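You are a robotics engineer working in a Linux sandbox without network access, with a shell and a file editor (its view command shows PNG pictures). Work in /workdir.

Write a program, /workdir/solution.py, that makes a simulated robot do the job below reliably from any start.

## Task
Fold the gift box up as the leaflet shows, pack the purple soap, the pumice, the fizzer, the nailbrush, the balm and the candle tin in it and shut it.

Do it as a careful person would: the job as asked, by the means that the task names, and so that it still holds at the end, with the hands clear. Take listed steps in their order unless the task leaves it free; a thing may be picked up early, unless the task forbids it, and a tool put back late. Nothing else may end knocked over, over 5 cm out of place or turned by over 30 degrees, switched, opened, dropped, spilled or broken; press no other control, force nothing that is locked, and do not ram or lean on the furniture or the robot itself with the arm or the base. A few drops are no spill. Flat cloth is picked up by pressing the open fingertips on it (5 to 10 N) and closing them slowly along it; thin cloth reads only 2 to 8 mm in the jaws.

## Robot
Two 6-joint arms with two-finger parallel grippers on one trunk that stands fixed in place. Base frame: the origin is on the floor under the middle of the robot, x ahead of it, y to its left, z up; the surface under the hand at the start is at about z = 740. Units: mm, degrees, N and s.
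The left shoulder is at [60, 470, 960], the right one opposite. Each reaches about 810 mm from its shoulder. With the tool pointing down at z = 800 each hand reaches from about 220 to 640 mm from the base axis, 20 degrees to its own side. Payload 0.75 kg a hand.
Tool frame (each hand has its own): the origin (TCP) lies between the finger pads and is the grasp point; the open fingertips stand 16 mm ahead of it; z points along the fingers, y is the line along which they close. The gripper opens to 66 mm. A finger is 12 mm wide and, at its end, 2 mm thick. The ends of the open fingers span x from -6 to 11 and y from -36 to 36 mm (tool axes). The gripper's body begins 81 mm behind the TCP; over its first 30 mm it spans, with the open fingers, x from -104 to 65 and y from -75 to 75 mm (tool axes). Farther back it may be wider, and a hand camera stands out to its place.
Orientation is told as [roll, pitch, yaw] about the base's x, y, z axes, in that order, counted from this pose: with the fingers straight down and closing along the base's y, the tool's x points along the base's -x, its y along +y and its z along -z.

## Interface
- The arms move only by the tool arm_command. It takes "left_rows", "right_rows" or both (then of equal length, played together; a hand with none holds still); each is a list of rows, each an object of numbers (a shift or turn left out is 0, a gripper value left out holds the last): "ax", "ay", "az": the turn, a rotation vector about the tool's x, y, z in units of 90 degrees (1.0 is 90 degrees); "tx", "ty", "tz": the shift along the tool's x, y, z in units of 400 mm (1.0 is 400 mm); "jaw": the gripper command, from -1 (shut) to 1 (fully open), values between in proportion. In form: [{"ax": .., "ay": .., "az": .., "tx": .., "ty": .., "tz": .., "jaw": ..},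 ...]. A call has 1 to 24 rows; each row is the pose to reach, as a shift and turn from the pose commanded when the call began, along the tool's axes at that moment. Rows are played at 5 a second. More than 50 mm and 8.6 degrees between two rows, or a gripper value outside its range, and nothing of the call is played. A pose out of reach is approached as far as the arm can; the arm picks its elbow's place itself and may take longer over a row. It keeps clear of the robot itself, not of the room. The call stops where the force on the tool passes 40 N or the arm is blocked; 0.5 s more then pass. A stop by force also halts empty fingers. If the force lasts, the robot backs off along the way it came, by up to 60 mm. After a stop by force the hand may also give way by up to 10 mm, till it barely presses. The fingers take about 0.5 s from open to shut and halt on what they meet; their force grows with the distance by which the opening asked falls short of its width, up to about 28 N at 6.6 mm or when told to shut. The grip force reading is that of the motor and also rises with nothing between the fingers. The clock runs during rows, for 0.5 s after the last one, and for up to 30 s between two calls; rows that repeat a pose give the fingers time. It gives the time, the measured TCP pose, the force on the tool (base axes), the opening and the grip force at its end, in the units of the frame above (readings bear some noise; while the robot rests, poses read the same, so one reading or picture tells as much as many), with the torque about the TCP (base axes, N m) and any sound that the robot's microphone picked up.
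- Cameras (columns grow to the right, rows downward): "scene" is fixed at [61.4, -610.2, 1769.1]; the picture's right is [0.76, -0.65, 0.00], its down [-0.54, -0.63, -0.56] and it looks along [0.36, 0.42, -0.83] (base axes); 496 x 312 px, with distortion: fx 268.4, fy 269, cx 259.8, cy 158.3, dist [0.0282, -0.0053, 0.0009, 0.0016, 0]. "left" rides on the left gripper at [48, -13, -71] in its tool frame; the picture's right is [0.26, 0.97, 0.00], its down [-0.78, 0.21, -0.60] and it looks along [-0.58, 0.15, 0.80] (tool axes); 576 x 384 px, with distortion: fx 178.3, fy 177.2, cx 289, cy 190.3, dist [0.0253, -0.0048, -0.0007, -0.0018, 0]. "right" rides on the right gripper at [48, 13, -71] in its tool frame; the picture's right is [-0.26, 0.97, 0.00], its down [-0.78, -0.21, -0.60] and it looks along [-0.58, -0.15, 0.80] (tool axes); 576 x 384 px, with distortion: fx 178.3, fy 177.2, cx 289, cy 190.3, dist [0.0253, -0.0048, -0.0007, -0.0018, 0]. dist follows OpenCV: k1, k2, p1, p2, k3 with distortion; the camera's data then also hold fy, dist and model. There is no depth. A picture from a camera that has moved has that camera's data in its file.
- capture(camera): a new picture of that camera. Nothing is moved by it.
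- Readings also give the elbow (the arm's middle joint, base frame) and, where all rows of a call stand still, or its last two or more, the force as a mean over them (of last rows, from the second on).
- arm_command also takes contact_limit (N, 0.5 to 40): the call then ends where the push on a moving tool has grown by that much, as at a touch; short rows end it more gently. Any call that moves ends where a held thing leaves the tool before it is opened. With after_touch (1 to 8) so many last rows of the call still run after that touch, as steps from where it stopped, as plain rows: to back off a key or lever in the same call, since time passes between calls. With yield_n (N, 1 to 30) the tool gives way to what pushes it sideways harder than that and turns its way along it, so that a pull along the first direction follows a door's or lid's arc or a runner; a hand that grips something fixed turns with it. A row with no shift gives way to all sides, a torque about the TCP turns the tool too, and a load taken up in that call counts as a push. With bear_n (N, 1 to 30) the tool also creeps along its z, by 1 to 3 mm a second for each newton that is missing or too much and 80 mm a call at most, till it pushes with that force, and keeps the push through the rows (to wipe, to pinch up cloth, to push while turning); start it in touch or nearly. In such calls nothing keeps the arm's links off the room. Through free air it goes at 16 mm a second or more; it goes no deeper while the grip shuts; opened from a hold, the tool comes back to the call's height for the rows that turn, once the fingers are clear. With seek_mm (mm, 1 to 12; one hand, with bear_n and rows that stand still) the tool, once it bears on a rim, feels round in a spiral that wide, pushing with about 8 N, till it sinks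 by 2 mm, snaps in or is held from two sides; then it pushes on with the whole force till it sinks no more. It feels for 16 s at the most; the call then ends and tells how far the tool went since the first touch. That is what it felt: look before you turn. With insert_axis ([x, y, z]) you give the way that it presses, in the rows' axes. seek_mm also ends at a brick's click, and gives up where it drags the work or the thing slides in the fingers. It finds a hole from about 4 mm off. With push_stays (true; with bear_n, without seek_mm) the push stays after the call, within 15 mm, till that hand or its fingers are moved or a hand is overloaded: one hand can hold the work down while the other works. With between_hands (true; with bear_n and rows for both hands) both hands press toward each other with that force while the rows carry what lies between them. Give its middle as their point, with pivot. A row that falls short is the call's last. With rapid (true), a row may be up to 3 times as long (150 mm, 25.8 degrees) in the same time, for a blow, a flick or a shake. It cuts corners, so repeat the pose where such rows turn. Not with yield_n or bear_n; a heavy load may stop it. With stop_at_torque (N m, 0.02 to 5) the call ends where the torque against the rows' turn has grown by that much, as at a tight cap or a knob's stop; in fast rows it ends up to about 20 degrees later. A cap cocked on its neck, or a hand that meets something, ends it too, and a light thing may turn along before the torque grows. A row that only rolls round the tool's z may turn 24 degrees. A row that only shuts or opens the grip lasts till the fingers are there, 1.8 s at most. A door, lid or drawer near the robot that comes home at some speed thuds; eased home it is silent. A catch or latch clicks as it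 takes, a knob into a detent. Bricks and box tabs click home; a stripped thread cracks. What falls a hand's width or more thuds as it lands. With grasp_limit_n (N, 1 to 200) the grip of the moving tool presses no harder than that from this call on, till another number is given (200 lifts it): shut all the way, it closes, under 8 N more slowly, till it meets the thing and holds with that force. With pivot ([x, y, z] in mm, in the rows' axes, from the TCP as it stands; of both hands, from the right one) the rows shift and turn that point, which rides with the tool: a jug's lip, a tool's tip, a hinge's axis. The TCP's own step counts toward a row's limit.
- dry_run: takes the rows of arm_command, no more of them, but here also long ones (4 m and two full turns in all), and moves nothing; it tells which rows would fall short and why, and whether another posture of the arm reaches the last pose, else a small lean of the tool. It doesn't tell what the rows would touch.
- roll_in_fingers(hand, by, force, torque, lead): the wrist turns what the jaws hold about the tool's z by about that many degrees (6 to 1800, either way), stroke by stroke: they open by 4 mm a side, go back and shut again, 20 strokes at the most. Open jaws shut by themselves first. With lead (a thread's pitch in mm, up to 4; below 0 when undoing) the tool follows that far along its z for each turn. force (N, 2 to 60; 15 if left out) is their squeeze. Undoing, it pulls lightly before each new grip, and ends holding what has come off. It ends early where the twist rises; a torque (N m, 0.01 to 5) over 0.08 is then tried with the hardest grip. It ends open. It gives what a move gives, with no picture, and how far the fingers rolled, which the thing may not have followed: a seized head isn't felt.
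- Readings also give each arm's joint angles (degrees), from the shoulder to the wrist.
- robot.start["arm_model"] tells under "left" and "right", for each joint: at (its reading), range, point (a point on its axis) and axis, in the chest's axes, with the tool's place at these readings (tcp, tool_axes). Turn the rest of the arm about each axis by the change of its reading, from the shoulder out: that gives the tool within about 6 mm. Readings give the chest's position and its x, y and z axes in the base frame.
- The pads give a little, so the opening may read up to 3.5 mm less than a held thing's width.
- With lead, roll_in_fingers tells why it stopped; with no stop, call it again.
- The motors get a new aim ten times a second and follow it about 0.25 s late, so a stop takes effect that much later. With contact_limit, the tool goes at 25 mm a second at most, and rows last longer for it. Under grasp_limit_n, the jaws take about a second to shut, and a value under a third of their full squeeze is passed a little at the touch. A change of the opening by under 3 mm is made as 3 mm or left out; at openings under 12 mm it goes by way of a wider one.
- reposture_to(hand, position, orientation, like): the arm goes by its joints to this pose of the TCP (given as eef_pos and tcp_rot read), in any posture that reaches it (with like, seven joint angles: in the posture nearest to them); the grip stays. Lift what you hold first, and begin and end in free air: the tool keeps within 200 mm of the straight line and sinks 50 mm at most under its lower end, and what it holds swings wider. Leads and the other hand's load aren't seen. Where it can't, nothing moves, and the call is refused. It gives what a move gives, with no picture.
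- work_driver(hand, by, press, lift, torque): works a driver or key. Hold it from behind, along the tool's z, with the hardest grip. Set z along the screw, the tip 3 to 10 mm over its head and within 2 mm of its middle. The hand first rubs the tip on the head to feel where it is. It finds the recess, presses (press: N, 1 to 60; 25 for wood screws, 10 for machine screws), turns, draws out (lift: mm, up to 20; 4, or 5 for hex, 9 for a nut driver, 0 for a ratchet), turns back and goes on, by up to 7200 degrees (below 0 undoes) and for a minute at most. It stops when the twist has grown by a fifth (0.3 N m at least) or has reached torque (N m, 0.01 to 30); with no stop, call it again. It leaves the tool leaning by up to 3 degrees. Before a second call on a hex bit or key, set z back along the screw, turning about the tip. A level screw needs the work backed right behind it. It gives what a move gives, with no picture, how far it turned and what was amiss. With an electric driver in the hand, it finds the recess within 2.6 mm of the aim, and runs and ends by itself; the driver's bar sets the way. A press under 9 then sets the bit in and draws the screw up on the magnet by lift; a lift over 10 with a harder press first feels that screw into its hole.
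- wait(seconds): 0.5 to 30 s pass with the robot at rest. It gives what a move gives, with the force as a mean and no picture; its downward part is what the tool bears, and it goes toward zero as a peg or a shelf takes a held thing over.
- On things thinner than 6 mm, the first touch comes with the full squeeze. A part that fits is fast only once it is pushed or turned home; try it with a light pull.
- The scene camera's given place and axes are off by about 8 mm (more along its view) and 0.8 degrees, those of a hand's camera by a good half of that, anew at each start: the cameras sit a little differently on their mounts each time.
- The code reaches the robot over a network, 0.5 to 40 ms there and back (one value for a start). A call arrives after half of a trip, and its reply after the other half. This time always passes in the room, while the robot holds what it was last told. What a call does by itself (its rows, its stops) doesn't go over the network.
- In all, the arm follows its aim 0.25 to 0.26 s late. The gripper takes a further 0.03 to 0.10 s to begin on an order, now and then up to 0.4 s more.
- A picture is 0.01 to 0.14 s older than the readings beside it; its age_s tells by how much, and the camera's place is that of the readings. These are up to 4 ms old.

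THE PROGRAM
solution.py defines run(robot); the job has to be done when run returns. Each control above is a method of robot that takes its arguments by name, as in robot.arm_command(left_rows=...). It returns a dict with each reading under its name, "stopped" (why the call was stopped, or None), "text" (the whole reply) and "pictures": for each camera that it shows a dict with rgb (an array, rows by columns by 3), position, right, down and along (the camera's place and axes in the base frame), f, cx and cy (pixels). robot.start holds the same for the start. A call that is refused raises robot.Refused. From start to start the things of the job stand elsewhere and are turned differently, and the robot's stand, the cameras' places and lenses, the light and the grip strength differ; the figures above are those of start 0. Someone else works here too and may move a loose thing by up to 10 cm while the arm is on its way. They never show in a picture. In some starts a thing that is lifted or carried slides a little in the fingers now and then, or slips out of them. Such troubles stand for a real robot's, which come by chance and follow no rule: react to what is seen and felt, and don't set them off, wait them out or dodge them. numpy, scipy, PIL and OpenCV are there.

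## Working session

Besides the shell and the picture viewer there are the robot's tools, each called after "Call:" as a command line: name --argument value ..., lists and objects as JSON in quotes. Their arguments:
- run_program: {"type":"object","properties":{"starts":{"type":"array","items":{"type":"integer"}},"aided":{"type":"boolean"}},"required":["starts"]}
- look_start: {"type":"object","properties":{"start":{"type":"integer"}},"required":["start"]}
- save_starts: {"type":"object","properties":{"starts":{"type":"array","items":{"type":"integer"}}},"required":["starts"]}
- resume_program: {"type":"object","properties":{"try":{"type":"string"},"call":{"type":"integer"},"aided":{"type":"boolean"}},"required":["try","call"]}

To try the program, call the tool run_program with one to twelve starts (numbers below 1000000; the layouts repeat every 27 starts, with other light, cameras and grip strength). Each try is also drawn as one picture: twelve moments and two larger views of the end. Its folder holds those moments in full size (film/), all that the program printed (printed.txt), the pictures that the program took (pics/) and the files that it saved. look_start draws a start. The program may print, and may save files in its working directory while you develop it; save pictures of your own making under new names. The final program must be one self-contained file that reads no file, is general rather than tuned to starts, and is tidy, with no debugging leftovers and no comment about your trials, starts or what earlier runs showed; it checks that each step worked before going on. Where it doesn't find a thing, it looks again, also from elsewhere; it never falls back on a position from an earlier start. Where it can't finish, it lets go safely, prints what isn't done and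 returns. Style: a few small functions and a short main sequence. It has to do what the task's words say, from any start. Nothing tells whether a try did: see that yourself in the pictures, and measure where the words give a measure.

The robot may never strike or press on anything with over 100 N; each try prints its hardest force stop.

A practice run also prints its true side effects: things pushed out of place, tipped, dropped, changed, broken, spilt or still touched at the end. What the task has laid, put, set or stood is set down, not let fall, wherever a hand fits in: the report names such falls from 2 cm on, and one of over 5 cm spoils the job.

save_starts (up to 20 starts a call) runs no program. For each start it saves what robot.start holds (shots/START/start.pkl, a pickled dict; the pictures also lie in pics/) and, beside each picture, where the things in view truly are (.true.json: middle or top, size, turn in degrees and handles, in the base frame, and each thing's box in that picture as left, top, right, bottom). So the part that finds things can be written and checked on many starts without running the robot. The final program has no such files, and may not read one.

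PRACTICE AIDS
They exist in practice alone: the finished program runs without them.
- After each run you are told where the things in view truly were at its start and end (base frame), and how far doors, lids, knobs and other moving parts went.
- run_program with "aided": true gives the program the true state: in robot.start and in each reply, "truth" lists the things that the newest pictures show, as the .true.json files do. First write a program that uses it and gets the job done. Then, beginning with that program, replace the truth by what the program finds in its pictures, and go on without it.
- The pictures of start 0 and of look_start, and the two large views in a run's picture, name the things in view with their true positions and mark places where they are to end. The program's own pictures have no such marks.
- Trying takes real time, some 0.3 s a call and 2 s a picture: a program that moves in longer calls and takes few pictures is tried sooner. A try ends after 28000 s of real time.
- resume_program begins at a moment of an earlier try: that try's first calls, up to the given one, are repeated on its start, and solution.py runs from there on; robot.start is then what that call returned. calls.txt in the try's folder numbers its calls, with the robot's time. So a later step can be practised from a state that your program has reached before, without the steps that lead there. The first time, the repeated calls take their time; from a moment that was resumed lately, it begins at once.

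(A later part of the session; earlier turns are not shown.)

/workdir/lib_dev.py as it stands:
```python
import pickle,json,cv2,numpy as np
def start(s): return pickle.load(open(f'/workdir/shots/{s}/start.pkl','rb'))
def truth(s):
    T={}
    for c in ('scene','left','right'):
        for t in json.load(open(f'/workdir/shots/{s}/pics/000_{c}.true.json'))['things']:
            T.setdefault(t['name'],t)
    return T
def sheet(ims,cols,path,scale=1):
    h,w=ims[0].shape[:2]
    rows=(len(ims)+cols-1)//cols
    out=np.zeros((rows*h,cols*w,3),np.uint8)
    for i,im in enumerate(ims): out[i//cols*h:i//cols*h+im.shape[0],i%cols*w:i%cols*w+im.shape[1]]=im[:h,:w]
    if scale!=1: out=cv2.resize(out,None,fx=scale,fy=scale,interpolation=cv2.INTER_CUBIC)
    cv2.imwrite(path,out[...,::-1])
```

Call:
run_program --starts '[275,285,286,287,289,290,293,295,270,271,272,279]'

```text
start 275: the program ran to its end; ended at 1472 s after 834 calls; force stops 0; side effects: none; picture: runs/076_start275/film.png
truly, at the start (base frame, mm): gift box middle [377.0, -16.0, 741.0], turned 29.0 degrees; purple soap middle [510.0, 285.0, 750.0], turned 171.0 degrees; gift box inside top [376.0, -14.0, 743.0], turned 29.0 degrees; pumice middle [414.0, 361.0, 750.0], turned 137.0 degrees; fizzer middle [418.0, -518.0, 749.0], turned -70.0 degrees; nailbrush middle [401.0, -311.0, 751.0], turned 23.0 degrees; balm middle [616.0, 198.0, 749.0], turned 84.0 degrees; candle tin middle [506.0, -274.0, 749.0], turned 169.0 degrees; gift box lid middle [267.0, 185.0, 741.0], turned to -0.0 degrees (shut 90.0, open 0.0); gift box back wall middle [321.0, 87.0, 741.0], turned to -0.0 degrees (shut 90.0, open 0.0); gift box right lid wing middle [354.0, 237.0, 741.0], turned to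 0.0 degrees (shut 90.0, open 0.0); gift box left front ear middle [335.0, -173.0, 741.0], turned to -0.0 degrees (shut 90.0, open 0.0); gift box right back ear middle [419.0, 141.0, 741.0], turned to 0.0 degrees (shut 90.0, open 0.0); gift box left side middle [279.0, -70.0, 741.0], turned to 0.0 degrees (shut 90.0, open 0.0); gift box front wall middle [433.0, -118.0, 741.0], turned to -0.0 degrees (shut 90.0, open 0.0); gift box left lid wing middle [176.0, 139.0, 741.0], turned to 0.0 degrees (shut 90.0, open 0.0)
truly, at the end (base frame, mm): gift box inside top [408.0, -1.0, 743.0], turned -5.0 degrees; gift box wall top middle [401.0, -91.0, 793.0], turned to 87.6 degrees (shut 90.0, open 0.0); gift box front wall middle [400.0, -94.0, 767.0], turned to 89.4 degrees (shut 90.0, open 0.0); gift box inner wall middle [401.0, -87.0, 768.0], turned to 91.5 degrees (shut 90.0, open 0.0); gift box back wall middle [416.0, 90.0, 767.0], turned to 87.7 degrees (shut 90.0, open 0.0)
truly, parts that move: gift box lid turns from 90 (shut) to 0 (open) degrees: -0 at the start, -1.3 to 94.5 on the way, 94.5 at the end; gift box back wall turns from 90 (shut) to 0 (open) degrees: -0 at the start, -1.7 to 87.7 on the way, 87.7 at the end; gift box right lid wing turns from 90 (shut) to 0 (open) degrees: 0 at the start, 0 to 159.3 on the way, 90.9 at the end; gift box left front ear turns from 90 (shut) to 0 (open) degrees: -0 at the start, -45 to 152.9 on the way, 89.6 at the end; gift box right back ear turns from 90 (shut) to 0 (open) degrees: 0 at the start, -33.8 to 154.5 on the way, 89.6 at the end; gift box left side turns from 90 (shut) to 0 (open) degrees: 0 at the start, 0 to 153.5 on the way, 89.3 at the end; gift box front wall turns from 90 (shut) to 0 (open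) degrees: -0 at the start, -0.2 to 90.6 on the way, 89.4 at the end; gift box left lid wing turns from 90 (shut) to 0 (open) degrees: 0 at the start, 0 to 157.9 on the way, 90.5 at the end

start 285: the program ran to its end; ended at 1353 s after 783 calls; force stops 0; side effects: none; picture: runs/076_start285/film.png
truly, at the start (base frame, mm): gift box middle [419.0, -102.0, 741.0], turned 26.0 degrees; purple soap middle [576.0, 345.0, 750.0], turned 173.0 degrees; gift box inside top [419.0, -100.0, 743.0], turned 26.0 degrees; pumice middle [317.0, 396.0, 750.0], turned 165.0 degrees; fizzer middle [277.0, -380.0, 749.0], turned 94.0 degrees; nailbrush middle [384.0, -386.0, 751.0], turned -103.0 degrees; balm middle [660.0, 416.0, 749.0], turned 143.0 degrees; candle tin middle [520.0, -384.0, 749.0], turned -81.0 degrees; gift box lid middle [317.0, 103.0, 741.0], turned to 0.0 degrees (shut 90.0, open 0.0); gift box right lid wing middle [407.0, 152.0, 741.0], turned to 0.0 degrees (shut 90.0, open 0.0); gift box lid flap middle [270.0, 200.0, 741.0], turned to 0.0 degrees (shut 90.0, open 0.0); gift box left lid wing middle [225.0, 61.0, 741.0], turned to 0.0 degrees (shut 90.0, open 0.0); gift box left side middle [319.0, -152.0, 741.0], turned to 0.0 degrees (shut 90.0, open 0.0); gift box back wall middle [367.0, 3.0, 741.0], turned to -0.0 degrees (shut 90.0, open 0.0); gift box right back ear middle [468.0, 53.0, 741.0], turned to 0.0 degrees (shut 90.0, open 0.0); gift box left back ear middle [267.0, -47.0, 741.0], turned to 0.0 degrees (shut 90.0, open 0.0)
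truly, at the end (base frame, mm): gift box inside top [413.0, -1.0, 743.0], turned -5.0 degrees; gift box wall top middle [406.0, -91.0, 793.0], turned to 87.0 degrees (shut 90.0, open 0.0); gift box front wall middle [406.0, -94.0, 767.0], turned to 89.4 degrees (shut 90.0, open 0.0); gift box back wall middle [421.0, 90.0, 767.0], turned to 87.7 degrees (shut 90.0, open 0.0); gift box inner wall middle [406.0, -87.0, 768.0], turned to 92.1 degrees (shut 90.0, open 0.0)
truly, parts that move: gift box lid turns from 90 (shut) to 0 (open) degrees: 0 at the start, -2 to 94.5 on the way, 94.5 at the end; gift box right lid wing turns from 90 (shut) to 0 (open) degrees: 0 at the start, 0 to 158.4 on the way, 91.4 at the end; gift box lid flap turns from 90 (shut) to 0 (open) degrees: 0 at the start, 0 to 139.9 on the way, 85.3 at the end; gift box left lid wing turns from 90 (shut) to 0 (open) degrees: 0 at the start, 0 to 158.5 on the way, 91.2 at the end; gift box left side turns from 90 (shut) to 0 (open) degrees: 0 at the start, 0 to 152.3 on the way, 89.1 at the end; gift box back wall turns from 90 (shut) to 0 (open) degrees: -0 at the start, -0.5 to 87.7 on the way, 87.7 at the end; gift box right back ear turns from 90 (shut) to 0 (open) degrees: 0 at the start, -30.8 to 153.5 on the way, 89 at the end; gift box left back ear turns from 90 (shut) to 0 (open) degrees: 0 at the start, -41.2 to 152.3 on the way, 89.5 at the end
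Mishap: the lid did not stay up
Mishap: the fizzer is not held well

start 286: the program ran to its end; ended at 1410 s after 809 calls; force stops 1, the hardest at 40 N; side effects: none; picture: runs/076_start286/film.png
truly, at the start (base frame, mm): gift box middle [425.0, -152.0, 741.0], turned 23.0 degrees; purple soap middle [484.0, 399.0, 750.0], turned -2.0 degrees; gift box inside top [424.0, -151.0, 743.0], turned 23.0 degrees; pumice middle [498.0, 288.0, 750.0], turned 104.0 degrees; fizzer middle [677.0, -356.0, 749.0], turned -52.0 degrees; nailbrush middle [473.0, -489.0, 751.0], turned -177.0 degrees; balm middle [684.0, 323.0, 749.0], turned 10.0 degrees; gift box right lid wing middle [429.0, 102.0, 741.0], turned to 0.0 degrees (shut 90.0, open 0.0); gift box left side middle [321.0, -195.0, 741.0], turned to 0.0 degrees (shut 90.0, open 0.0); gift box lid middle [336.0, 59.0, 741.0], turned to 0.0 degrees (shut 90.0, open 0.0); gift box lid flap middle [295.0, 158.0, 741.0], turned to 0.0 degrees (shut 90.0, open 0.0); gift box left front ear middle [367.0, -304.0, 741.0], turned to -0.0 degrees (shut 90.0, open 0.0); gift box front wall middle [470.0, -260.0, 741.0], turned to -0.0 degrees (shut 90.0, open 0.0); gift box right back ear middle [483.0, -1.0, 741.0], turned to 0.0 degrees (shut 90.0, open 0.0); gift box wall top middle [481.0, -287.0, 741.0], turned to -0.0 degrees (shut 90.0, open 0.0); gift box left back ear middle [276.0, -88.0, 741.0], turned to 0.0 degrees (shut 90.0, open 0.0)
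truly, at the end (base frame, mm): gift box inside top [420.0, 3.0, 743.0], turned -5.0 degrees; gift box wall top middle [413.0, -87.0, 793.0], turned to 87.0 degrees (shut 90.0, open 0.0); gift box front wall middle [412.0, -90.0, 767.0], turned to 89.4 degrees (shut 90.0, open 0.0); gift box inner wall middle [413.0, -83.0, 768.0], turned to 92.2 degrees (shut 90.0, open 0.0); gift box back wall middle [428.0, 93.0, 767.0], turned to 87.7 degrees (shut 90.0, open 0.0)
truly, parts that move: gift box right lid wing turns from 90 (shut) to 0 (open) degrees: 0 at the start, 0 to 159.7 on the way, 92.4 at the end; gift box left side turns from 90 (shut) to 0 (open) degrees: 0 at the start, 0 to 152.2 on the way, 89.1 at the end; gift box lid turns from 90 (shut) to 0 (open) degrees: 0 at the start, -1.7 to 94.5 on the way, 94.5 at the end; gift box lid flap turns from 90 (shut) to 0 (open) degrees: 0 at the start, 0 to 140.3 on the way, 85.3 at the end; gift box left front ear turns from 90 (shut) to 0 (open) degrees: -0 at the start, -40.8 to 153.8 on the way, 89.6 at the end; gift box front wall turns from 90 (shut) to 0 (open) degrees: -0 at the start, -0.2 to 90.6 on the way, 89.4 at the end; gift box right back ear turns from 90 (shut) to 0 (open) degrees: 0 at the start, -28.9 to 153.9 on the way, 89.5 at the end; gift box wall top turns from 90 (shut) to 0 (open) degrees: -0 at the start, -0.1 to 89 on the way, 87 at the end
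Mishap: the fizzer is not held well
Mishap: stopped in row 7 (right hand): the force on the tool passed its limit at 40 N (the readings are from after the stop); the commanded pose is now the measured one
Mishap: the side- is not between the fingers
Mishap: the lid did not stay up

start 287: the program ran to its end; ended at 1397 s after 802 calls; force stops 0; side effects: none; picture: runs/076_start287/film.png
truly, at the start (base frame, mm): gift box middle [491.0, 58.0, 741.0], turned 156.0 degrees; purple soap middle [338.0, 230.0, 750.0], turned -40.0 degrees; gift box inside top [490.0, 56.0, 743.0], turned 156.0 degrees; pumice middle [411.0, 473.0, 750.0], turned 34.0 degrees; fizzer middle [450.0, -383.0, 749.0], turned -104.0 degrees; nailbrush middle [687.0, -382.0, 751.0], turned -55.0 degrees; balm middle [408.0, 327.0, 749.0], turned 108.0 degrees; candle tin middle [556.0, -338.0, 749.0], turned 151.0 degrees; gift box right lid wing middle [302.0, -112.0, 741.0], turned to 0.0 degrees (shut 90.0, open 0.0); gift box lid middle [396.0, -151.0, 741.0], turned to 0.0 degrees (shut 90.0, open 0.0); gift box right back ear middle [340.0, -2.0, 741.0], turned to 0.0 degrees (shut 90.0, open 0.0); gift box right front ear middle [437.0, 211.0, 741.0], turned to -0.0 degrees (shut 90.0, open 0.0); gift box back wall middle [442.0, -49.0, 741.0], turned to -0.0 degrees (shut 90.0, open 0.0); gift box right side middle [388.0, 104.0, 741.0], turned to 0.0 degrees (shut 90.0, open 0.0); gift box lid flap middle [352.0, -249.0, 741.0], turned to 0.0 degrees (shut 90.0, open 0.0); gift box left lid wing middle [487.0, -196.0, 741.0], turned to 0.0 degrees (shut 90.0, open 0.0)
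truly, at the end (base frame, mm): gift box wall top middle [401.0, 92.0, 793.0], turned to 86.6 degrees (shut 90.0, open 0.0); gift box front wall middle [401.0, 95.0, 767.0], turned to 89.4 degrees (shut 90.0, open 0.0); gift box inner wall middle [401.0, 88.0, 768.0], turned to 92.6 degrees (shut 90.0, open 0.0); gift box back wall middle [411.0, -89.0, 767.0], turned to 87.9 degrees (shut 90.0, open 0.0)
truly, parts that move: gift box right lid wing turns from 90 (shut) to 0 (open) degrees: 0 at the start, 0 to 157.8 on the way, 91.2 at the end; gift box lid turns from 90 (shut) to 0 (open) degrees: 0 at the start, -2.2 to 94.3 on the way, 94.3 at the end; gift box right back ear turns from 90 (shut) to 0 (open) degrees: 0 at the start, -46.8 to 152.9 on the way, 89.6 at the end; gift box right front ear turns from 90 (shut) to 0 (open) degrees: -0 at the start, -46.5 to 154.2 on the way, 89.6 at the end; gift box back wall turns from 90 (shut) to 0 (open) degrees: -0 at the start, -0.3 to 87.9 on the way, 87.9 at the end; gift box right side turns from 90 (shut) to 0 (open) degrees: 0 at the start, 0 to 154 on the way, 89.5 at the end; gift box lid flap turns from 90 (shut) to 0 (open) degrees: 0 at the start, 0 to 140.4 on the way, 85.6 at the end; gift box left lid wing turns from 90 (shut) to 0 (open) degrees: 0 at the start, 0 to 158.9 on the way, 92 at the end

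start 289: the program ran to its end; ended at 1361 s after 793 calls; force stops 0; side effects: none; picture: runs/076_start289/film.png
truly, at the start (base frame, mm): gift box middle [409.0, -84.0, 741.0], turned 40.0 degrees; purple soap middle [590.0, 319.0, 750.0], turned -175.0 degrees; gift box inside top [408.0, -83.0, 743.0], turned 40.0 degrees; pumice middle [409.0, 332.0, 750.0], turned 27.0 degrees; fizzer middle [394.0, -422.0, 749.0], turned 0.0 degrees; nailbrush middle [323.0, -370.0, 751.0], turned -123.0 degrees; balm middle [506.0, 321.0, 749.0], turned 164.0 degrees; candle tin middle [525.0, -338.0, 749.0], turned -157.0 degrees; gift box left side middle [323.0, -156.0, 741.0], turned to 0.0 degrees (shut 90.0, open 0.0); gift box right lid wing middle [338.0, 160.0, 741.0], turned to 0.0 degrees (shut 90.0, open 0.0); gift box lid middle [262.0, 92.0, 741.0], turned to 0.0 degrees (shut 90.0, open 0.0); gift box right back ear middle [420.0, 77.0, 741.0], turned to 0.0 degrees (shut 90.0, open 0.0); gift box left back ear middle [249.0, -67.0, 741.0], turned to 0.0 degrees (shut 90.0, open 0.0); gift box left front ear middle [399.0, -246.0, 741.0], turned to -0.0 degrees (shut 90.0, open 0.0); gift box back wall middle [334.0, 6.0, 741.0], turned to -0.0 degrees (shut 90.0, open 0.0); gift box lid flap middle [193.0, 174.0, 741.0], turned to 0.0 degrees (shut 90.0, open 0.0)
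truly, at the end (base frame, mm): gift box inside top [416.0, 7.0, 743.0], turned -4.0 degrees; gift box wall top middle [410.0, -83.0, 793.0], turned to 89.8 degrees (shut 90.0, open 0.0); gift box front wall middle [410.0, -86.0, 767.0], turned to 89.4 degrees (shut 90.0, open 0.0); gift box inner wall middle [411.0, -79.0, 767.0], turned to 89.4 degrees (shut 90.0, open 0.0); gift box back wall middle [422.0, 98.0, 767.0], turned to 88.1 degrees (shut 90.0, open 0.0)
truly, parts that move: gift box left side turns from 90 (shut) to 0 (open) degrees: 0 at the start, 0 to 153.8 on the way, 89.3 at the end; gift box right lid wing turns from 90 (shut) to 0 (open) degrees: 0 at the start, 0 to 158.7 on the way, 88.9 at the end; gift box lid turns from 90 (shut) to 0 (open) degrees: 0 at the start, -1.8 to 94.1 on the way, 94.1 at the end; gift box right back ear turns from 90 (shut) to 0 (open) degrees: 0 at the start, -31.2 to 153.4 on the way, 88.9 at the end; gift box left back ear turns from 90 (shut) to 0 (open) degrees: 0 at the start, -46.1 to 152.2 on the way, 89.5 at the end; gift box left front ear turns from 90 (shut) to 0 (open) degrees: -0 at the start, -45.8 to 152.9 on the way, 89.6 at the end; gift box back wall turns from 90 (shut) to 0 (open) degrees: -0 at the start, -0.5 to 88.1 on the way, 88.1 at the end; gift box lid flap turns from 90 (shut) to 0 (open) degrees: 0 at the start, 0 to 140.6 on the way, 85.7 at the end
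Mishap: the lid did not stay up

start 290: the program ran to its end; ended at 1272 s after 720 calls; force stops 0; side effects: none; picture: runs/076_start290/film.png
truly, at the start (base frame, mm): gift box middle [364.0, -111.0, 741.0], turned 21.0 degrees; purple soap middle [547.0, 213.0, 750.0], turned -8.0 degrees; gift box inside top [363.0, -110.0, 743.0], turned 21.0 degrees; pumice middle [558.0, 330.0, 750.0], turned 152.0 degrees; fizzer middle [362.0, -457.0, 749.0], turned -176.0 degrees; nailbrush middle [565.0, -487.0, 751.0], turned -39.0 degrees; balm middle [543.0, 414.0, 749.0], turned 100.0 degrees; candle tin middle [576.0, -360.0, 749.0], turned 154.0 degrees; gift box inner wall middle [427.0, -274.0, 741.0], turned to -0.0 degrees (shut 90.0, open 0.0); gift box wall top middle [417.0, -248.0, 741.0], turned to -0.0 degrees (shut 90.0, open 0.0); gift box front wall middle [406.0, -221.0, 741.0], turned to -0.0 degrees (shut 90.0, open 0.0); gift box right front ear middle [511.0, -181.0, 741.0], turned to -0.0 degrees (shut 90.0, open 0.0); gift box right lid wing middle [375.0, 142.0, 741.0], turned to 0.0 degrees (shut 90.0, open 0.0); gift box lid middle [281.0, 102.0, 741.0], turned to -0.0 degrees (shut 90.0, open 0.0); gift box back wall middle [321.0, -2.0, 741.0], turned to -0.0 degrees (shut 90.0, open 0.0); gift box left front ear middle [302.0, -261.0, 741.0], turned to -0.0 degrees (shut 90.0, open 0.0)
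truly, at the end (base frame, mm): gift box inside top [416.0, 4.0, 743.0], turned -6.0 degrees; gift box wall top middle [407.0, -86.0, 793.0], turned to 88.6 degrees (shut 90.0, open 0.0); gift box front wall middle [407.0, -89.0, 767.0], turned to 89.4 degrees (shut 90.0, open 0.0); gift box inner wall middle [408.0, -82.0, 768.0], turned to 90.6 degrees (shut 90.0, open 0.0); gift box back wall middle [426.0, 95.0, 767.0], turned to 87.7 degrees (shut 90.0, open 0.0)
truly, parts that move: gift box inner wall turns from 90 (shut) to 0 (open) degrees: -0 at the start, -0.1 to 131 on the way, 90.6 at the end; gift box wall top turns from 90 (shut) to 0 (open) degrees: -0 at the start, -0.1 to 90.8 on the way, 88.6 at the end; gift box front wall turns from 90 (shut) to 0 (open) degrees: -0 at the start, -0.2 to 90.6 on the way, 89.4 at the end; gift box right front ear turns from 90 (shut) to 0 (open) degrees: -0 at the start, -31.4 to 152.6 on the way, 89.6 at the end; gift box right lid wing turns from 90 (shut) to 0 (open) degrees: 0 at the start, 0 to 158.9 on the way, 91.7 at the end; gift box lid turns from 90 (shut) to 0 (open) degrees: -0 at the start, -1.3 to 94.5 on the way, 94.5 at the end; gift box back wall turns from 90 (shut) to 0 (open) degrees: -0 at the start, -0.9 to 87.7 on the way, 87.7 at the end; gift box left front ear turns from 90 (shut) to 0 (open) degrees: -0 at the start, -44.4 to 153 on the way, 89.6 at the end

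start 293: the program ran to its end; ended at 407 s after 287 calls; force stops 0; side effects: gift box inner is still touched; picture: runs/076_start293/film.png
truly, at the start (base frame, mm): gift box middle [393.0, -47.0, 741.0], turned 14.0 degrees; purple soap middle [537.0, 235.0, 750.0], turned -164.0 degrees; gift box inside top [392.0, -46.0, 743.0], turned 14.0 degrees; pumice middle [439.0, 488.0, 750.0], turned -139.0 degrees; fizzer middle [634.0, -313.0, 749.0], turned 151.0 degrees; nailbrush middle [547.0, -304.0, 751.0], turned 4.0 degrees; balm middle [486.0, 337.0, 749.0], turned -56.0 degrees; candle tin middle [662.0, -427.0, 749.0], turned -30.0 degrees; gift box lid middle [338.0, 176.0, 741.0], turned to 0.0 degrees (shut 90.0, open 0.0); gift box back wall middle [365.0, 67.0, 741.0], turned to -0.0 degrees (shut 90.0, open 0.0); gift box left lid wing middle [238.0, 155.0, 741.0], turned to 0.0 degrees (shut 90.0, open 0.0); gift box left back ear middle [256.0, 40.0, 741.0], turned to 0.0 degrees (shut 90.0, open 0.0); gift box right lid wing middle [436.0, 203.0, 741.0], turned to 0.0 degrees (shut 90.0, open 0.0); gift box right back ear middle [474.0, 93.0, 741.0], turned to 0.0 degrees (shut 90.0, open 0.0); gift box lid flap middle [313.0, 280.0, 741.0], turned to 0.0 degrees (shut 90.0, open 0.0); gift box left side middle [284.0, -74.0, 741.0], turned to 0.0 degrees (shut 90.0, open 0.0)
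truly, at the end (base frame, mm): gift box middle [343.0, -59.0, 789.0], turned -50.0 degrees; purple soap middle [583.0, 499.0, 750.0], turned -136.0 degrees; gift box inside top [345.0, -58.0, 790.0], turned -50.0 degrees; pumice middle [439.0, 488.0, 750.0], turned -139.0 degrees; fizzer middle [489.0, -488.0, 749.0], turned 133.0 degrees; nailbrush middle [345.0, -488.0, 751.0], turned -18.0 degrees; balm middle [295.0, 495.0, 749.0], turned -34.0 degrees; candle tin middle [633.0, -492.0, 749.0], turned -36.0 degrees; gift box right front ear middle [329.0, -219.0, 809.0], turned to 0.4 degrees (shut 90.0, open 0.0); gift box right side middle [416.0, -144.0, 785.0], turned to 14.3 degrees (shut 90.0, open 0.0); gift box left lid wing middle [453.0, 168.0, 766.0], turned to 0.0 degrees (shut 90.0, open 0.0); gift box inner wall middle [217.0, -170.0, 834.0], turned to 1.5 degrees (shut 90.0, open 0.0); gift box wall top middle [236.0, -153.0, 821.0], turned to 10.5 degrees (shut 90.0, open 0.0); gift box front wall middle [257.0, -134.0, 814.0], turned to 2.5 degrees (shut 90.0, open 0.0); gift box left back ear middle [366.0, 97.0, 792.0], turned to 0.7 degrees (shut 90.0, open 0.0); gift box lid flap middle [598.0, 157.0, 749.0], turned to 1.2 degrees (shut 90.0, open 0.0)
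truly, parts that move: gift box lid turns from 90 (shut) to 0 (open) degrees: 0 at the start, 0 to 3.5 on the way, 3.4 at the end; gift box back wall turns from 90 (shut) to 0 (open) degrees: -0 at the start, -2.8 to 8.1 on the way, 3.7 at the end; gift box left lid wing turns from 90 (shut) to 0 (open) degrees: 0 at the start, 0 to 0 on the way, 0 at the end; gift box left back ear turns from 90 (shut) to 0 (open) degrees: 0 at the start, 0 to 0.8 on the way, 0.7 at the end; gift box right lid wing turns from 90 (shut) to 0 (open) degrees: 0 at the start, 0 to 0 on the way, 0 at the end; gift box right back ear turns from 90 (shut) to 0 (open) degrees: 0 at the start, 0 to 2.7 on the way, 1.2 at the end; gift box lid flap turns from 90 (shut) to 0 (open) degrees: 0 at the start, 0 to 1.2 on the way, 1.2 at the end; gift box left side turns from 90 (shut) to 0 (open) degrees: 0 at the start, 0 to 87.4 on the way, 41.4 at the end
Mishap: the box is not to be seen
Mishap: the side+ is not between the fingers
Mishap: the side+ is not between the fingers
Mishap: the box is not to be seen
Not done: fold sides, fold front, fold lid, pack things, shut box

start 295: the program ran to its end; ended at 1402 s after 807 calls; force stops 0; side effects: none; picture: runs/076_start295/film.png
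truly, at the start (base frame, mm): gift box middle [416.0, -7.0, 741.0], turned 18.0 degrees; purple soap middle [675.0, 417.0, 750.0], turned -86.0 degrees; gift box inside top [416.0, -5.0, 743.0], turned 18.0 degrees; pumice middle [538.0, 305.0, 750.0], turned -53.0 degrees; fizzer middle [347.0, -353.0, 749.0], turned 145.0 degrees; nailbrush middle [657.0, -403.0, 751.0], turned -157.0 degrees; balm middle [478.0, 441.0, 749.0], turned -140.0 degrees; candle tin middle [480.0, -314.0, 749.0], turned 41.0 degrees; gift box back wall middle [380.0, 104.0, 741.0], turned to -0.0 degrees (shut 90.0, open 0.0); gift box lid middle [345.0, 211.0, 741.0], turned to 0.0 degrees (shut 90.0, open 0.0); gift box right back ear middle [486.0, 139.0, 741.0], turned to 0.0 degrees (shut 90.0, open 0.0); gift box right lid wing middle [440.0, 246.0, 741.0], turned to 0.0 degrees (shut 90.0, open 0.0); gift box left back ear middle [273.0, 69.0, 741.0], turned to 0.0 degrees (shut 90.0, open 0.0); gift box left lid wing middle [247.0, 182.0, 741.0], turned to 0.0 degrees (shut 90.0, open 0.0); gift box lid flap middle [311.0, 313.0, 741.0], turned to 0.0 degrees (shut 90.0, open 0.0); gift box right side middle [523.0, 28.0, 741.0], turned to 0.0 degrees (shut 90.0, open 0.0)
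truly, at the end (base frame, mm): gift box inside top [403.0, -6.0, 743.0], turned -4.0 degrees; gift box back wall middle [410.0, 85.0, 767.0], turned to 87.6 degrees (shut 90.0, open 0.0); gift box left back ear middle [351.0, 85.0, 767.0], turned to 89.4 degrees (shut 90.0, open 0.0); gift box wall top middle [396.0, -96.0, 793.0], turned to 87.5 degrees (shut 90.0, open 0.0); gift box lid middle [403.0, -1.0, 792.0], turned to 93.0 degrees (shut 90.0, open 0.0); gift box left lid wing middle [322.0, 2.0, 772.0], turned to 91.7 degrees (shut 90.0, open 0.0); gift box front wall middle [396.0, -99.0, 767.0], turned to 89.4 degrees (shut 90.0, open 0.0); gift box lid flap middle [396.0, -88.0, 770.0], turned to 86.7 degrees (shut 90.0, open 0.0); gift box inner wall middle [396.0, -92.0, 768.0], turned to 91.7 degrees (shut 90.0, open 0.0); gift box left side middle [316.0, -1.0, 767.0], turned to 89.5 degrees (shut 90.0, open 0.0)
truly, parts that move: gift box back wall turns from 90 (shut) to 0 (open) degrees: -0 at the start, -1 to 87.6 on the way, 87.6 at the end; gift box lid turns from 90 (shut) to 0 (open) degrees: 0 at the start, -1 to 93.1 on the way, 93 at the end; gift box right back ear turns from 90 (shut) to 0 (open) degrees: 0 at the start, -31 to 153.8 on the way, 89.4 at the end; gift box right lid wing turns from 90 (shut) to 0 (open) degrees: 0 at the start, 0 to 159 on the way, 92 at the end; gift box left back ear turns from 90 (shut) to 0 (open) degrees: 0 at the start, -43.9 to 152.3 on the way, 89.4 at the end; gift box left lid wing turns from 90 (shut) to 0 (open) degrees: 0 at the start, 0 to 158.7 on the way, 91.7 at the end; gift box lid flap turns from 90 (shut) to 0 (open) degrees: 0 at the start, 0 to 140.5 on the way, 86.7 at the end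; gift box right side turns from 90 (shut) to 0 (open) degrees: 0 at the start, 0 to 149.6 on the way, 89.5 at the end
Mishap: the pumice is not held well

start 270: the program ran to its end; ended at 1345 s after 765 calls; force stops 1, the hardest at 40 N; side effects: none; picture: runs/076_start270/film.png
truly, at the start (base frame, mm): gift box middle [390.0, 13.0, 741.0], turned 12.0 degrees; purple soap middle [550.0, 255.0, 750.0], turned 81.0 degrees; gift box inside top [389.0, 14.0, 743.0], turned 12.0 degrees; pumice middle [572.0, 496.0, 750.0], turned 145.0 degrees; fizzer middle [681.0, -171.0, 749.0], turned 29.0 degrees; nailbrush middle [674.0, -369.0, 751.0], turned 100.0 degrees; balm middle [423.0, 543.0, 749.0], turned 128.0 degrees; candle tin middle [529.0, -372.0, 749.0], turned -107.0 degrees; gift box back wall middle [365.0, 127.0, 741.0], turned to -0.0 degrees (shut 90.0, open 0.0); gift box left back ear middle [256.0, 104.0, 741.0], turned to 0.0 degrees (shut 90.0, open 0.0); gift box lid middle [342.0, 237.0, 741.0], turned to 0.0 degrees (shut 90.0, open 0.0); gift box left lid wing middle [242.0, 219.0, 741.0], turned to 0.0 degrees (shut 90.0, open 0.0); gift box left front ear middle [304.0, -126.0, 741.0], turned to -0.0 degrees (shut 90.0, open 0.0); gift box left side middle [280.0, -11.0, 741.0], turned to 0.0 degrees (shut 90.0, open 0.0); gift box right back ear middle [475.0, 150.0, 741.0], turned to 0.0 degrees (shut 90.0, open 0.0); gift box right lid wing middle [441.0, 261.0, 741.0], turned to 0.0 degrees (shut 90.0, open 0.0)
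truly, at the end (base frame, mm): gift box inside top [407.0, -2.0, 743.0], turned -4.0 degrees; gift box wall top middle [401.0, -92.0, 793.0], turned to 87.6 degrees (shut 90.0, open 0.0); gift box front wall middle [400.0, -96.0, 767.0], turned to 89.4 degrees (shut 90.0, open 0.0); gift box back wall middle [414.0, 88.0, 767.0], turned to 87.7 degrees (shut 90.0, open 0.0); gift box inner wall middle [401.0, -89.0, 768.0], turned to 91.6 degrees (shut 90.0, open 0.0)
truly, parts that move: gift box back wall turns from 90 (shut) to 0 (open) degrees: -0 at the start, -0.8 to 87.7 on the way, 87.7 at the end; gift box left back ear turns from 90 (shut) to 0 (open) degrees: 0 at the start, -46.5 to 152.2 on the way, 89.5 at the end; gift box lid turns from 90 (shut) to 0 (open) degrees: 0 at the start, -1.3 to 94.5 on the way, 94.5 at the end; gift box left lid wing turns from 90 (shut) to 0 (open) degrees: 0 at the start, 0 to 158.4 on the way, 91.4 at the end; gift box left front ear turns from 90 (shut) to 0 (open) degrees: -0 at the start, -46.2 to 154.2 on the way, 89.6 at the end; gift box left side turns from 90 (shut) to 0 (open) degrees: 0 at the start, 0 to 153.9 on the way, 89.4 at the end; gift box right back ear turns from 90 (shut) to 0 (open) degrees: 0 at the start, -32.8 to 153.6 on the way, 88.9 at the end; gift box right lid wing turns from 90 (shut) to 0 (open) degrees: 0 at the start, 0 to 158 on the way, 91.3 at the end
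Mishap: stopped in row 3 (left hand): the force on the tool passed its limit at 40 N (the readings are from after the stop); the commanded pose is now the measured one

start 271: the program ran to its end; ended at 1421 s after 819 calls; force stops 0; side effects: none; picture: runs/076_start271/film.png
truly, at the start (base frame, mm): gift box middle [373.0, -4.0, 741.0], turned 37.0 degrees; purple soap middle [493.0, 334.0, 750.0], turned 136.0 degrees; gift box inside top [372.0, -3.0, 743.0], turned 37.0 degrees; pumice middle [632.0, 357.0, 750.0], turned 140.0 degrees; fizzer middle [334.0, -420.0, 749.0], turned -132.0 degrees; nailbrush middle [441.0, -279.0, 751.0], turned 27.0 degrees; balm middle [538.0, 241.0, 749.0], turned 61.0 degrees; candle tin middle [639.0, -426.0, 749.0], turned -173.0 degrees; gift box left front ear middle [353.0, -165.0, 741.0], turned to -0.0 degrees (shut 90.0, open 0.0); gift box back wall middle [303.0, 90.0, 741.0], turned to -0.0 degrees (shut 90.0, open 0.0); gift box right back ear middle [393.0, 157.0, 741.0], turned to 0.0 degrees (shut 90.0, open 0.0); gift box wall top middle [460.0, -121.0, 741.0], turned to -0.0 degrees (shut 90.0, open 0.0); gift box lid middle [236.0, 180.0, 741.0], turned to -0.0 degrees (shut 90.0, open 0.0); gift box inner wall middle [477.0, -144.0, 741.0], turned to -0.0 degrees (shut 90.0, open 0.0); gift box front wall middle [443.0, -98.0, 741.0], turned to -0.0 degrees (shut 90.0, open 0.0); gift box right lid wing middle [316.0, 244.0, 741.0], turned to 0.0 degrees (shut 90.0, open 0.0)
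truly, at the end (base frame, mm): gift box inside top [415.0, 5.0, 743.0], turned -3.0 degrees; gift box wall top middle [410.0, -85.0, 793.0], turned to 86.5 degrees (shut 90.0, open 0.0); gift box back wall middle [421.0, 96.0, 767.0], turned to 87.7 degrees (shut 90.0, open 0.0); gift box front wall middle [410.0, -88.0, 767.0], turned to 89.4 degrees (shut 90.0, open 0.0)
truly, parts that move: gift box left front ear turns from 90 (shut) to 0 (open) degrees: -0 at the start, -44.1 to 153.6 on the way, 89.6 at the end; gift box back wall turns from 90 (shut) to 0 (open) degrees: -0 at the start, -1.2 to 87.7 on the way, 87.7 at the end; gift box right back ear turns from 90 (shut) to 0 (open) degrees: 0 at the start, -33.3 to 154.2 on the way, 89.6 at the end; gift box wall top turns from 90 (shut) to 0 (open) degrees: -0 at the start, -0.2 to 88.8 on the way, 86.5 at the end; gift box lid turns from 90 (shut) to 0 (open) degrees: -0 at the start, -1.4 to 94.4 on the way, 94.4 at the end; gift box inner wall turns from 90 (shut) to 0 (open) degrees: -0 at the start, -0.1 to 133.8 on the way, 92.6 at the end; gift box front wall turns from 90 (shut) to 0 (open) degrees: -0 at the start, -0.2 to 90.6 on the way, 89.4 at the end; gift box right lid wing turns from 90 (shut) to 0 (open) degrees: 0 at the start, 0 to 159.2 on the way, 88 at the end
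Mishap: the pumice is not held well

start 272: the program ran to its end; ended at 1351 s after 772 calls; force stops 0; side effects: none; picture: runs/076_start272/film.png
truly, at the start (base frame, mm): gift box middle [474.0, -18.0, 741.0], turned 4.0 degrees; purple soap middle [344.0, 392.0, 750.0], turned -41.0 degrees; gift box inside top [474.0, -16.0, 743.0], turned 4.0 degrees; pumice middle [665.0, 307.0, 750.0], turned -17.0 degrees; fizzer middle [360.0, -296.0, 749.0], turned 33.0 degrees; nailbrush middle [480.0, -372.0, 751.0], turned -58.0 degrees; balm middle [708.0, 427.0, 749.0], turned -127.0 degrees; candle tin middle [495.0, -525.0, 749.0], turned 144.0 degrees; gift box left lid wing middle [357.0, 208.0, 741.0], turned to 0.0 degrees (shut 90.0, open 0.0); gift box left back ear middle [355.0, 92.0, 741.0], turned to 0.0 degrees (shut 90.0, open 0.0); gift box lid middle [459.0, 211.0, 741.0], turned to 0.0 degrees (shut 90.0, open 0.0); gift box left front ear middle [370.0, -142.0, 741.0], turned to -0.0 degrees (shut 90.0, open 0.0); gift box back wall middle [467.0, 99.0, 741.0], turned to -0.0 degrees (shut 90.0, open 0.0); gift box wall top middle [484.0, -164.0, 741.0], turned to -0.0 degrees (shut 90.0, open 0.0); gift box inner wall middle [485.0, -192.0, 741.0], turned to 0.0 degrees (shut 90.0, open 0.0); gift box front wall middle [482.0, -135.0, 741.0], turned to -0.0 degrees (shut 90.0, open 0.0)
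truly, at the end (base frame, mm): gift box inside top [408.0, -1.0, 743.0], turned -4.0 degrees; gift box wall top middle [401.0, -91.0, 793.0], turned to 84.4 degrees (shut 90.0, open 0.0); gift box front wall middle [401.0, -94.0, 767.0], turned to 89.5 degrees (shut 90.0, open 0.0); gift box inner wall middle [402.0, -87.0, 768.0], turned to 94.7 degrees (shut 90.0, open 0.0); gift box back wall middle [415.0, 90.0, 767.0], turned to 87.9 degrees (shut 90.0, open 0.0)
truly, parts that move: gift box left lid wing turns from 90 (shut) to 0 (open) degrees: 0 at the start, 0 to 159.5 on the way, 90.4 at the end; gift box left back ear turns from 90 (shut) to 0 (open) degrees: 0 at the start, -44 to 152.2 on the way, 89.5 at the end; gift box lid turns from 90 (shut) to 0 (open) degrees: 0 at the start, -1.9 to 94.2 on the way, 94.2 at the end; gift box left front ear turns from 90 (shut) to 0 (open) degrees: -0 at the start, -43.7 to 152.7 on the way, 89.6 at the end; gift box back wall turns from 90 (shut) to 0 (open) degrees: -0 at the start, -0.6 to 87.9 on the way, 87.9 at the end; gift box wall top turns from 90 (shut) to 0 (open) degrees: -0 at the start, -0.1 to 86.5 on the way, 84.4 at the end; gift box inner wall turns from 90 (shut) to 0 (open) degrees: 0 at the start, 0 to 130 on the way, 94.7 at the end; gift box front wall turns from 90 (shut) to 0 (open) degrees: -0 at the start, -0.2 to 90.6 on the way, 89.5 at the end
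Mishap: the lid did not stay up

start 279: the program ran to its end; ended at 1505 s after 920 calls; force stops 2, the hardest at 40 N; side effects: none; picture: runs/076_start279/film.png
truly, at the start (base frame, mm): gift box middle [394.0, 148.0, 741.0], turned 150.0 degrees; purple soap middle [615.0, 486.0, 750.0], turned -102.0 degrees; gift box inside top [393.0, 146.0, 743.0], turned 150.0 degrees; pumice middle [519.0, 473.0, 750.0], turned -13.0 degrees; fizzer middle [464.0, -285.0, 749.0], turned 152.0 degrees; nailbrush middle [241.0, -308.0, 751.0], turned -153.0 degrees; balm middle [713.0, 289.0, 749.0], turned -41.0 degrees; candle tin middle [337.0, -308.0, 749.0], turned -41.0 degrees; gift box front wall middle [451.0, 250.0, 741.0], turned to -0.0 degrees (shut 90.0, open 0.0); gift box right front ear middle [354.0, 305.0, 741.0], turned to -0.0 degrees (shut 90.0, open 0.0); gift box wall top middle [466.0, 275.0, 741.0], turned to -0.0 degrees (shut 90.0, open 0.0); gift box inner wall middle [480.0, 300.0, 741.0], turned to 0.0 degrees (shut 90.0, open 0.0); gift box right side middle [296.0, 203.0, 741.0], turned to 0.0 degrees (shut 90.0, open 0.0); gift box left front ear middle [549.0, 195.0, 741.0], turned to -0.0 degrees (shut 90.0, open 0.0); gift box left side middle [491.0, 92.0, 741.0], turned to 0.0 degrees (shut 90.0, open 0.0); gift box back wall middle [336.0, 46.0, 741.0], turned to -0.0 degrees (shut 90.0, open 0.0)
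truly, at the end (base frame, mm): gift box middle [355.0, 54.0, 741.0], turned 177.0 degrees; purple soap middle [615.0, 486.0, 750.0], turned -102.0 degrees; gift box inside top [355.0, 52.0, 743.0], turned 177.0 degrees; pumice middle [519.0, 473.0, 750.0], turned -13.0 degrees; fizzer middle [469.0, -487.0, 749.0], turned 124.0 degrees; nailbrush middle [295.0, -491.0, 751.0], turned 156.0 degrees; balm middle [354.0, 516.0, 749.0], turned -16.0 degrees; candle tin middle [610.0, -484.0, 749.0], turned -74.0 degrees; gift box wall top middle [359.0, 142.0, 793.0], turned to 87.5 degrees (shut 90.0, open 0.0); gift box front wall middle [359.0, 146.0, 767.0], turned to 89.4 degrees (shut 90.0, open 0.0); gift box inner wall middle [359.0, 139.0, 768.0], turned to 91.7 degrees (shut 90.0, open 0.0); gift box lid flap middle [341.0, -266.0, 762.0], turned to 78.3 degrees (shut 90.0, open 0.0); gift box left lid wing middle [447.0, -183.0, 745.0], turned to 10.0 degrees (shut 90.0, open 0.0); gift box lid middle [345.0, -175.0, 742.0], turned to -0.1 degrees (shut 90.0, open 0.0); gift box right lid wing middle [264.0, -175.0, 761.0], turned to 92.0 degrees (shut 90.0, open 0.0); gift box left back ear middle [410.0, -37.0, 767.0], turned to 88.9 degrees (shut 90.0, open 0.0)
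truly, parts that move: gift box front wall turns from 90 (shut) to 0 (open) degrees: -0 at the start, -0.3 to 90.6 on the way, 89.4 at the end; gift box right front ear turns from 90 (shut) to 0 (open) degrees: -0 at the start, -39.1 to 153.8 on the way, 89.6 at the end; gift box wall top turns from 90 (shut) to 0 (open) degrees: -0 at the start, -0 to 89.3 on the way, 87.5 at the end; gift box inner wall turns from 90 (shut) to 0 (open) degrees: 0 at the start, 0 to 130.6 on the way, 91.7 at the end; gift box right side turns from 90 (shut) to 0 (open) degrees: 0 at the start, 0 to 151.8 on the way, 89.1 at the end; gift box left front ear turns from 90 (shut) to 0 (open) degrees: -0 at the start, -30 to 155.4 on the way, 89.6 at the end; gift box left side turns from 90 (shut) to 0 (open) degrees: 0 at the start, 0 to 149.4 on the way, 89.1 at the end; gift box back wall turns from 90 (shut) to 0 (open) degrees: -0 at the start, -0.6 to 1 on the way, -0 at the end
Mishap: stopped in row 7 (left hand): the force on the tool passed its limit at 40 N (the readings are from after the stop); the commanded pose is now the measured one
Mishap: stopped in row 8 (right hand): the force on the tool passed its limit at 40 N (the readings are from after the stop); the commanded pose is now the measured one
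Mishap: the wing- is not between the fingers
Mishap: the wing- is not between the fingers
Mishap: the wing- is not between the fingers
Mishap: the wing- is not between the fingers
Mishap: the wing- is not between the fingers
Mishap: the wing- is not between the fingers
Mishap: the wing- is not between the fingers
Mishap: the wing- is not between the fingers
Mishap: could not raise the back wall
Mishap: the wing- is not between the fingers
Mishap: the wing- is not between the fingers
Mishap: the wing- is not between the fingers
Mishap: the wing- is not between the fingers
Mishap: the wing- is not between the fingers
Mishap: the wing- is not between the fingers
Mishap: the wing- is not between the fingers
Mishap: could not raise the back wall
Not done: fold lid, pack things, shut box
```

View /workdir/runs/076_start293/film.png

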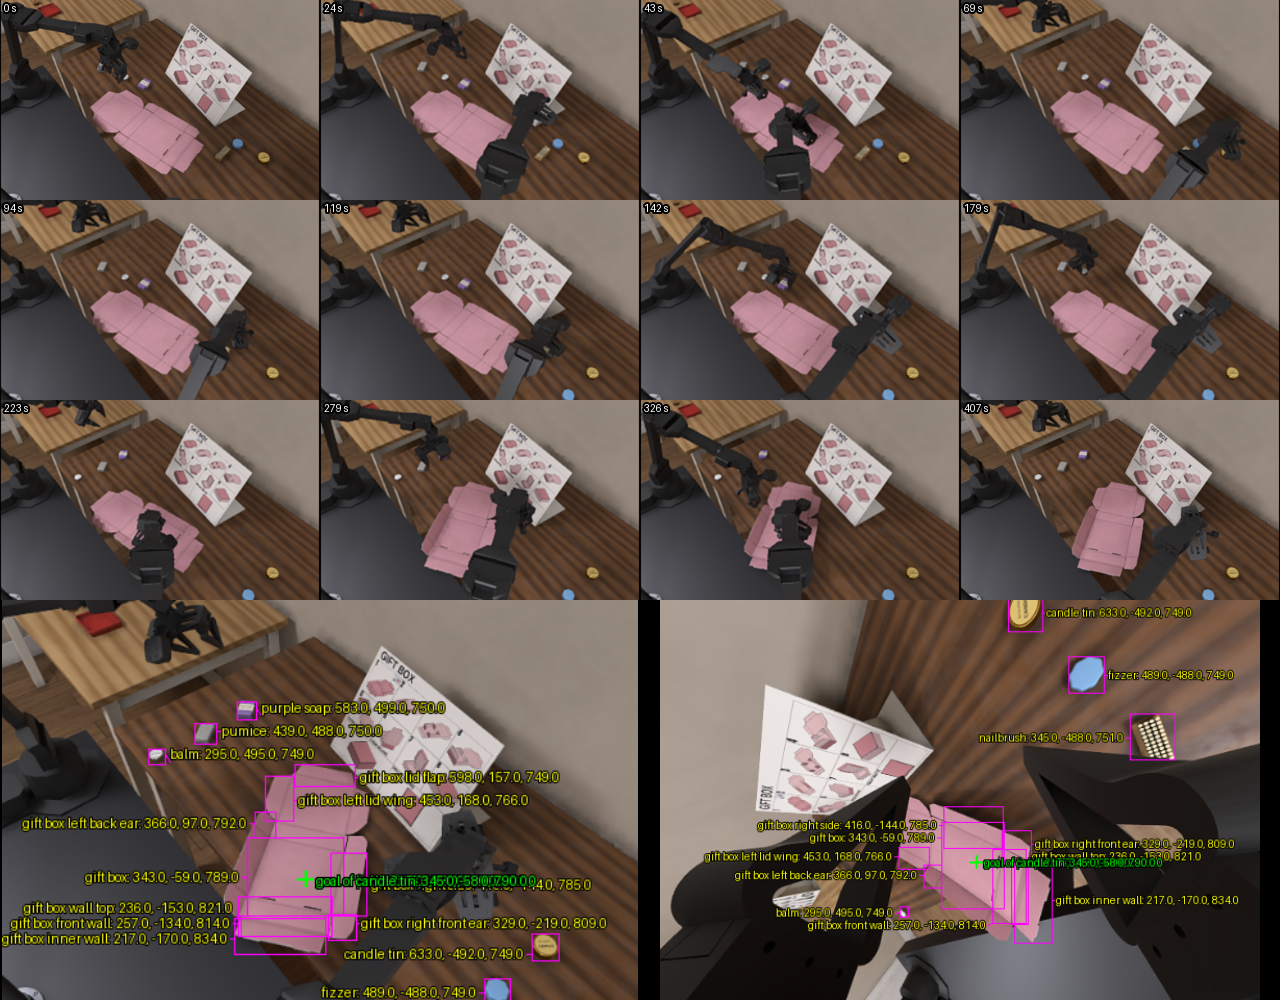

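```bash
cd /workdir; cp solution.py old/solution_076.py; cat vw.py; sed -n '140,215p' runs/076_start293/calls.txt | tr '\n' ';'; ls runs/076_start293/pics | grep png | tr '\n' ' '
```

```text
"""vw.py run picture-numbers [cols scale]"""
import sys,glob,os
from lib_dev import *
def files_of(run): return [None]+sorted((f for f in glob.glob('/workdir/runs/'+run+'/pics/*.png') if not os.path.basename(f).startswith('000_')),key=lambda f:int(os.path.basename(f).split('_')[0]))
if __name__=='__main__':
  ims=[]
  for part in sys.argv[1].split('+'):
    run,ix=part.split(':');F=files_of(run if '_' in run else run.replace('.','_start'))
    for i in eval('['+ix+']'):
      im=cv2.rotate(cv2.imread(F[i])[...,::-1],cv2.ROTATE_180)
      im=(255*(im/255.)**.8).astype(np.uint8);cv2.putText(im,'%s #%d %s'%(run,i,os.path.basename(F[i])[:-4]),(5,378),0,.6,(255,255,0),1);ims.append(im)
  sheet(ims,int(sys.argv[2]) if len(sys.argv)>2 else 3,'v/a.png',float(sys.argv[3]) if len(sys.argv)>3 else 0.75)
140 188.1 s arm_command;141 189.7 s arm_command;142 190.8 s arm_command;143 194.2 s arm_command;144 195.5 s arm_command;145 195.5 s capture;146 198.2 s arm_command;147 199.1 s arm_command;148 201.0 s arm_command;149 203.3 s arm_command;150 205.9 s arm_command;151 208.1 s arm_command;152 210.2 s arm_command;153 211.8 s arm_command;154 212.6 s arm_command;155 215.9 s arm_command;156 219.0 s arm_command;157 220.3 s arm_command;158 220.3 s capture;159 221.3 s reposture_to;160 222.1 s reposture_to;161 223.0 s arm_command;162 224.3 s arm_command;163 224.3 s capture;164 226.5 s arm_command;165 227.4 s arm_command;166 231.4 s arm_command;167 232.7 s arm_command;168 234.8 s arm_command;169 236.4 s arm_command;170 237.7 s arm_command;171 238.7 s arm_command;172 238.7 s capture;173 243.2 s arm_command;174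 244.2 s wait;175 244.2 s capture;176 247.1 s arm_command;177 248.4 s arm_command;178 248.4 s capture;179 250.9 s arm_command;180 251.8 s arm_command;181 253.6 s arm_command;182 255.9 s arm_command;183 258.5 s arm_command;184 260.8 s arm_command;185 263.1 s arm_command;186 264.4 s arm_command;187 267.0 s arm_command;188 270.6 s arm_command;189 271.9 s arm_command;190 271.9 s capture;191 274.8 s arm_command;192 275.8 s wait;193 275.8 s capture;194 275.9 s capture;195 278.7 s arm_command;196 279.7 s wait;197 279.8 s capture;198 279.9 s capture;199 282.9 s arm_command;200 283.9 s wait;201 283.9 s capture;202 284.0 s capture;203 288.1 s arm_command;204 289.1 s wait;205 289.1 s capture;206 289.2 s capture;207 293.5 s arm_command;208 294.5 s wait;209 294.5 s capture;210 294.6 s capture;211 300.0 s arm_command;212 300.7 s arm_command;213 301.7 s wait;214 301.7 s capture;215 301.8 s capture;000_left.png 000_right.png 000_scene.png 006_left.png 007_right.png 010_left.png 011_right.png 014_left.png 015_right.png 019_left.png 020_right.png 023_left.png 024_right.png 028_left.png 029_right.png 033_left.png 034_right.png 037_left.png 038_right.png 042_left.png 043_right.png 047_left.png 048_right.png 052_left.png 053_right.png 058_left.png 059_right.png 062_right.png 084_right.png 107_right.png 128_left.png 151_left.png 172_right.png 187_right.png 193_right.png 203_right.png 206_left.png 210_right.png 223_right.png 226_left.png 227_right.png 231_left.png 232_right.png 235_left.png 236_right.png 239_left.png 240_right.png 244_left.png 245_right.png 249_left.png 250_right.png 254_right.png 262_right.png 266_left.png 267_right.png 270_left.png 271_right.png 274_left.png 275_right.png 278_left.png 279_right.png 283_left.png 284_right.png 288_left.png 289_right.png 292_right.png 300_right.png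 303_left.png 304_right.png 307_left.png 308_right.png 311_left.png 312_right.png 316_left.png 317_right.png 320_left.png 321_right.png 325_left.png 326_right.png 
```

```bash
cd /workdir; python3 vw.py 076.293:30,31,32,33,34,35,36,37,38 3 0.75
```

```text
(no output)
```

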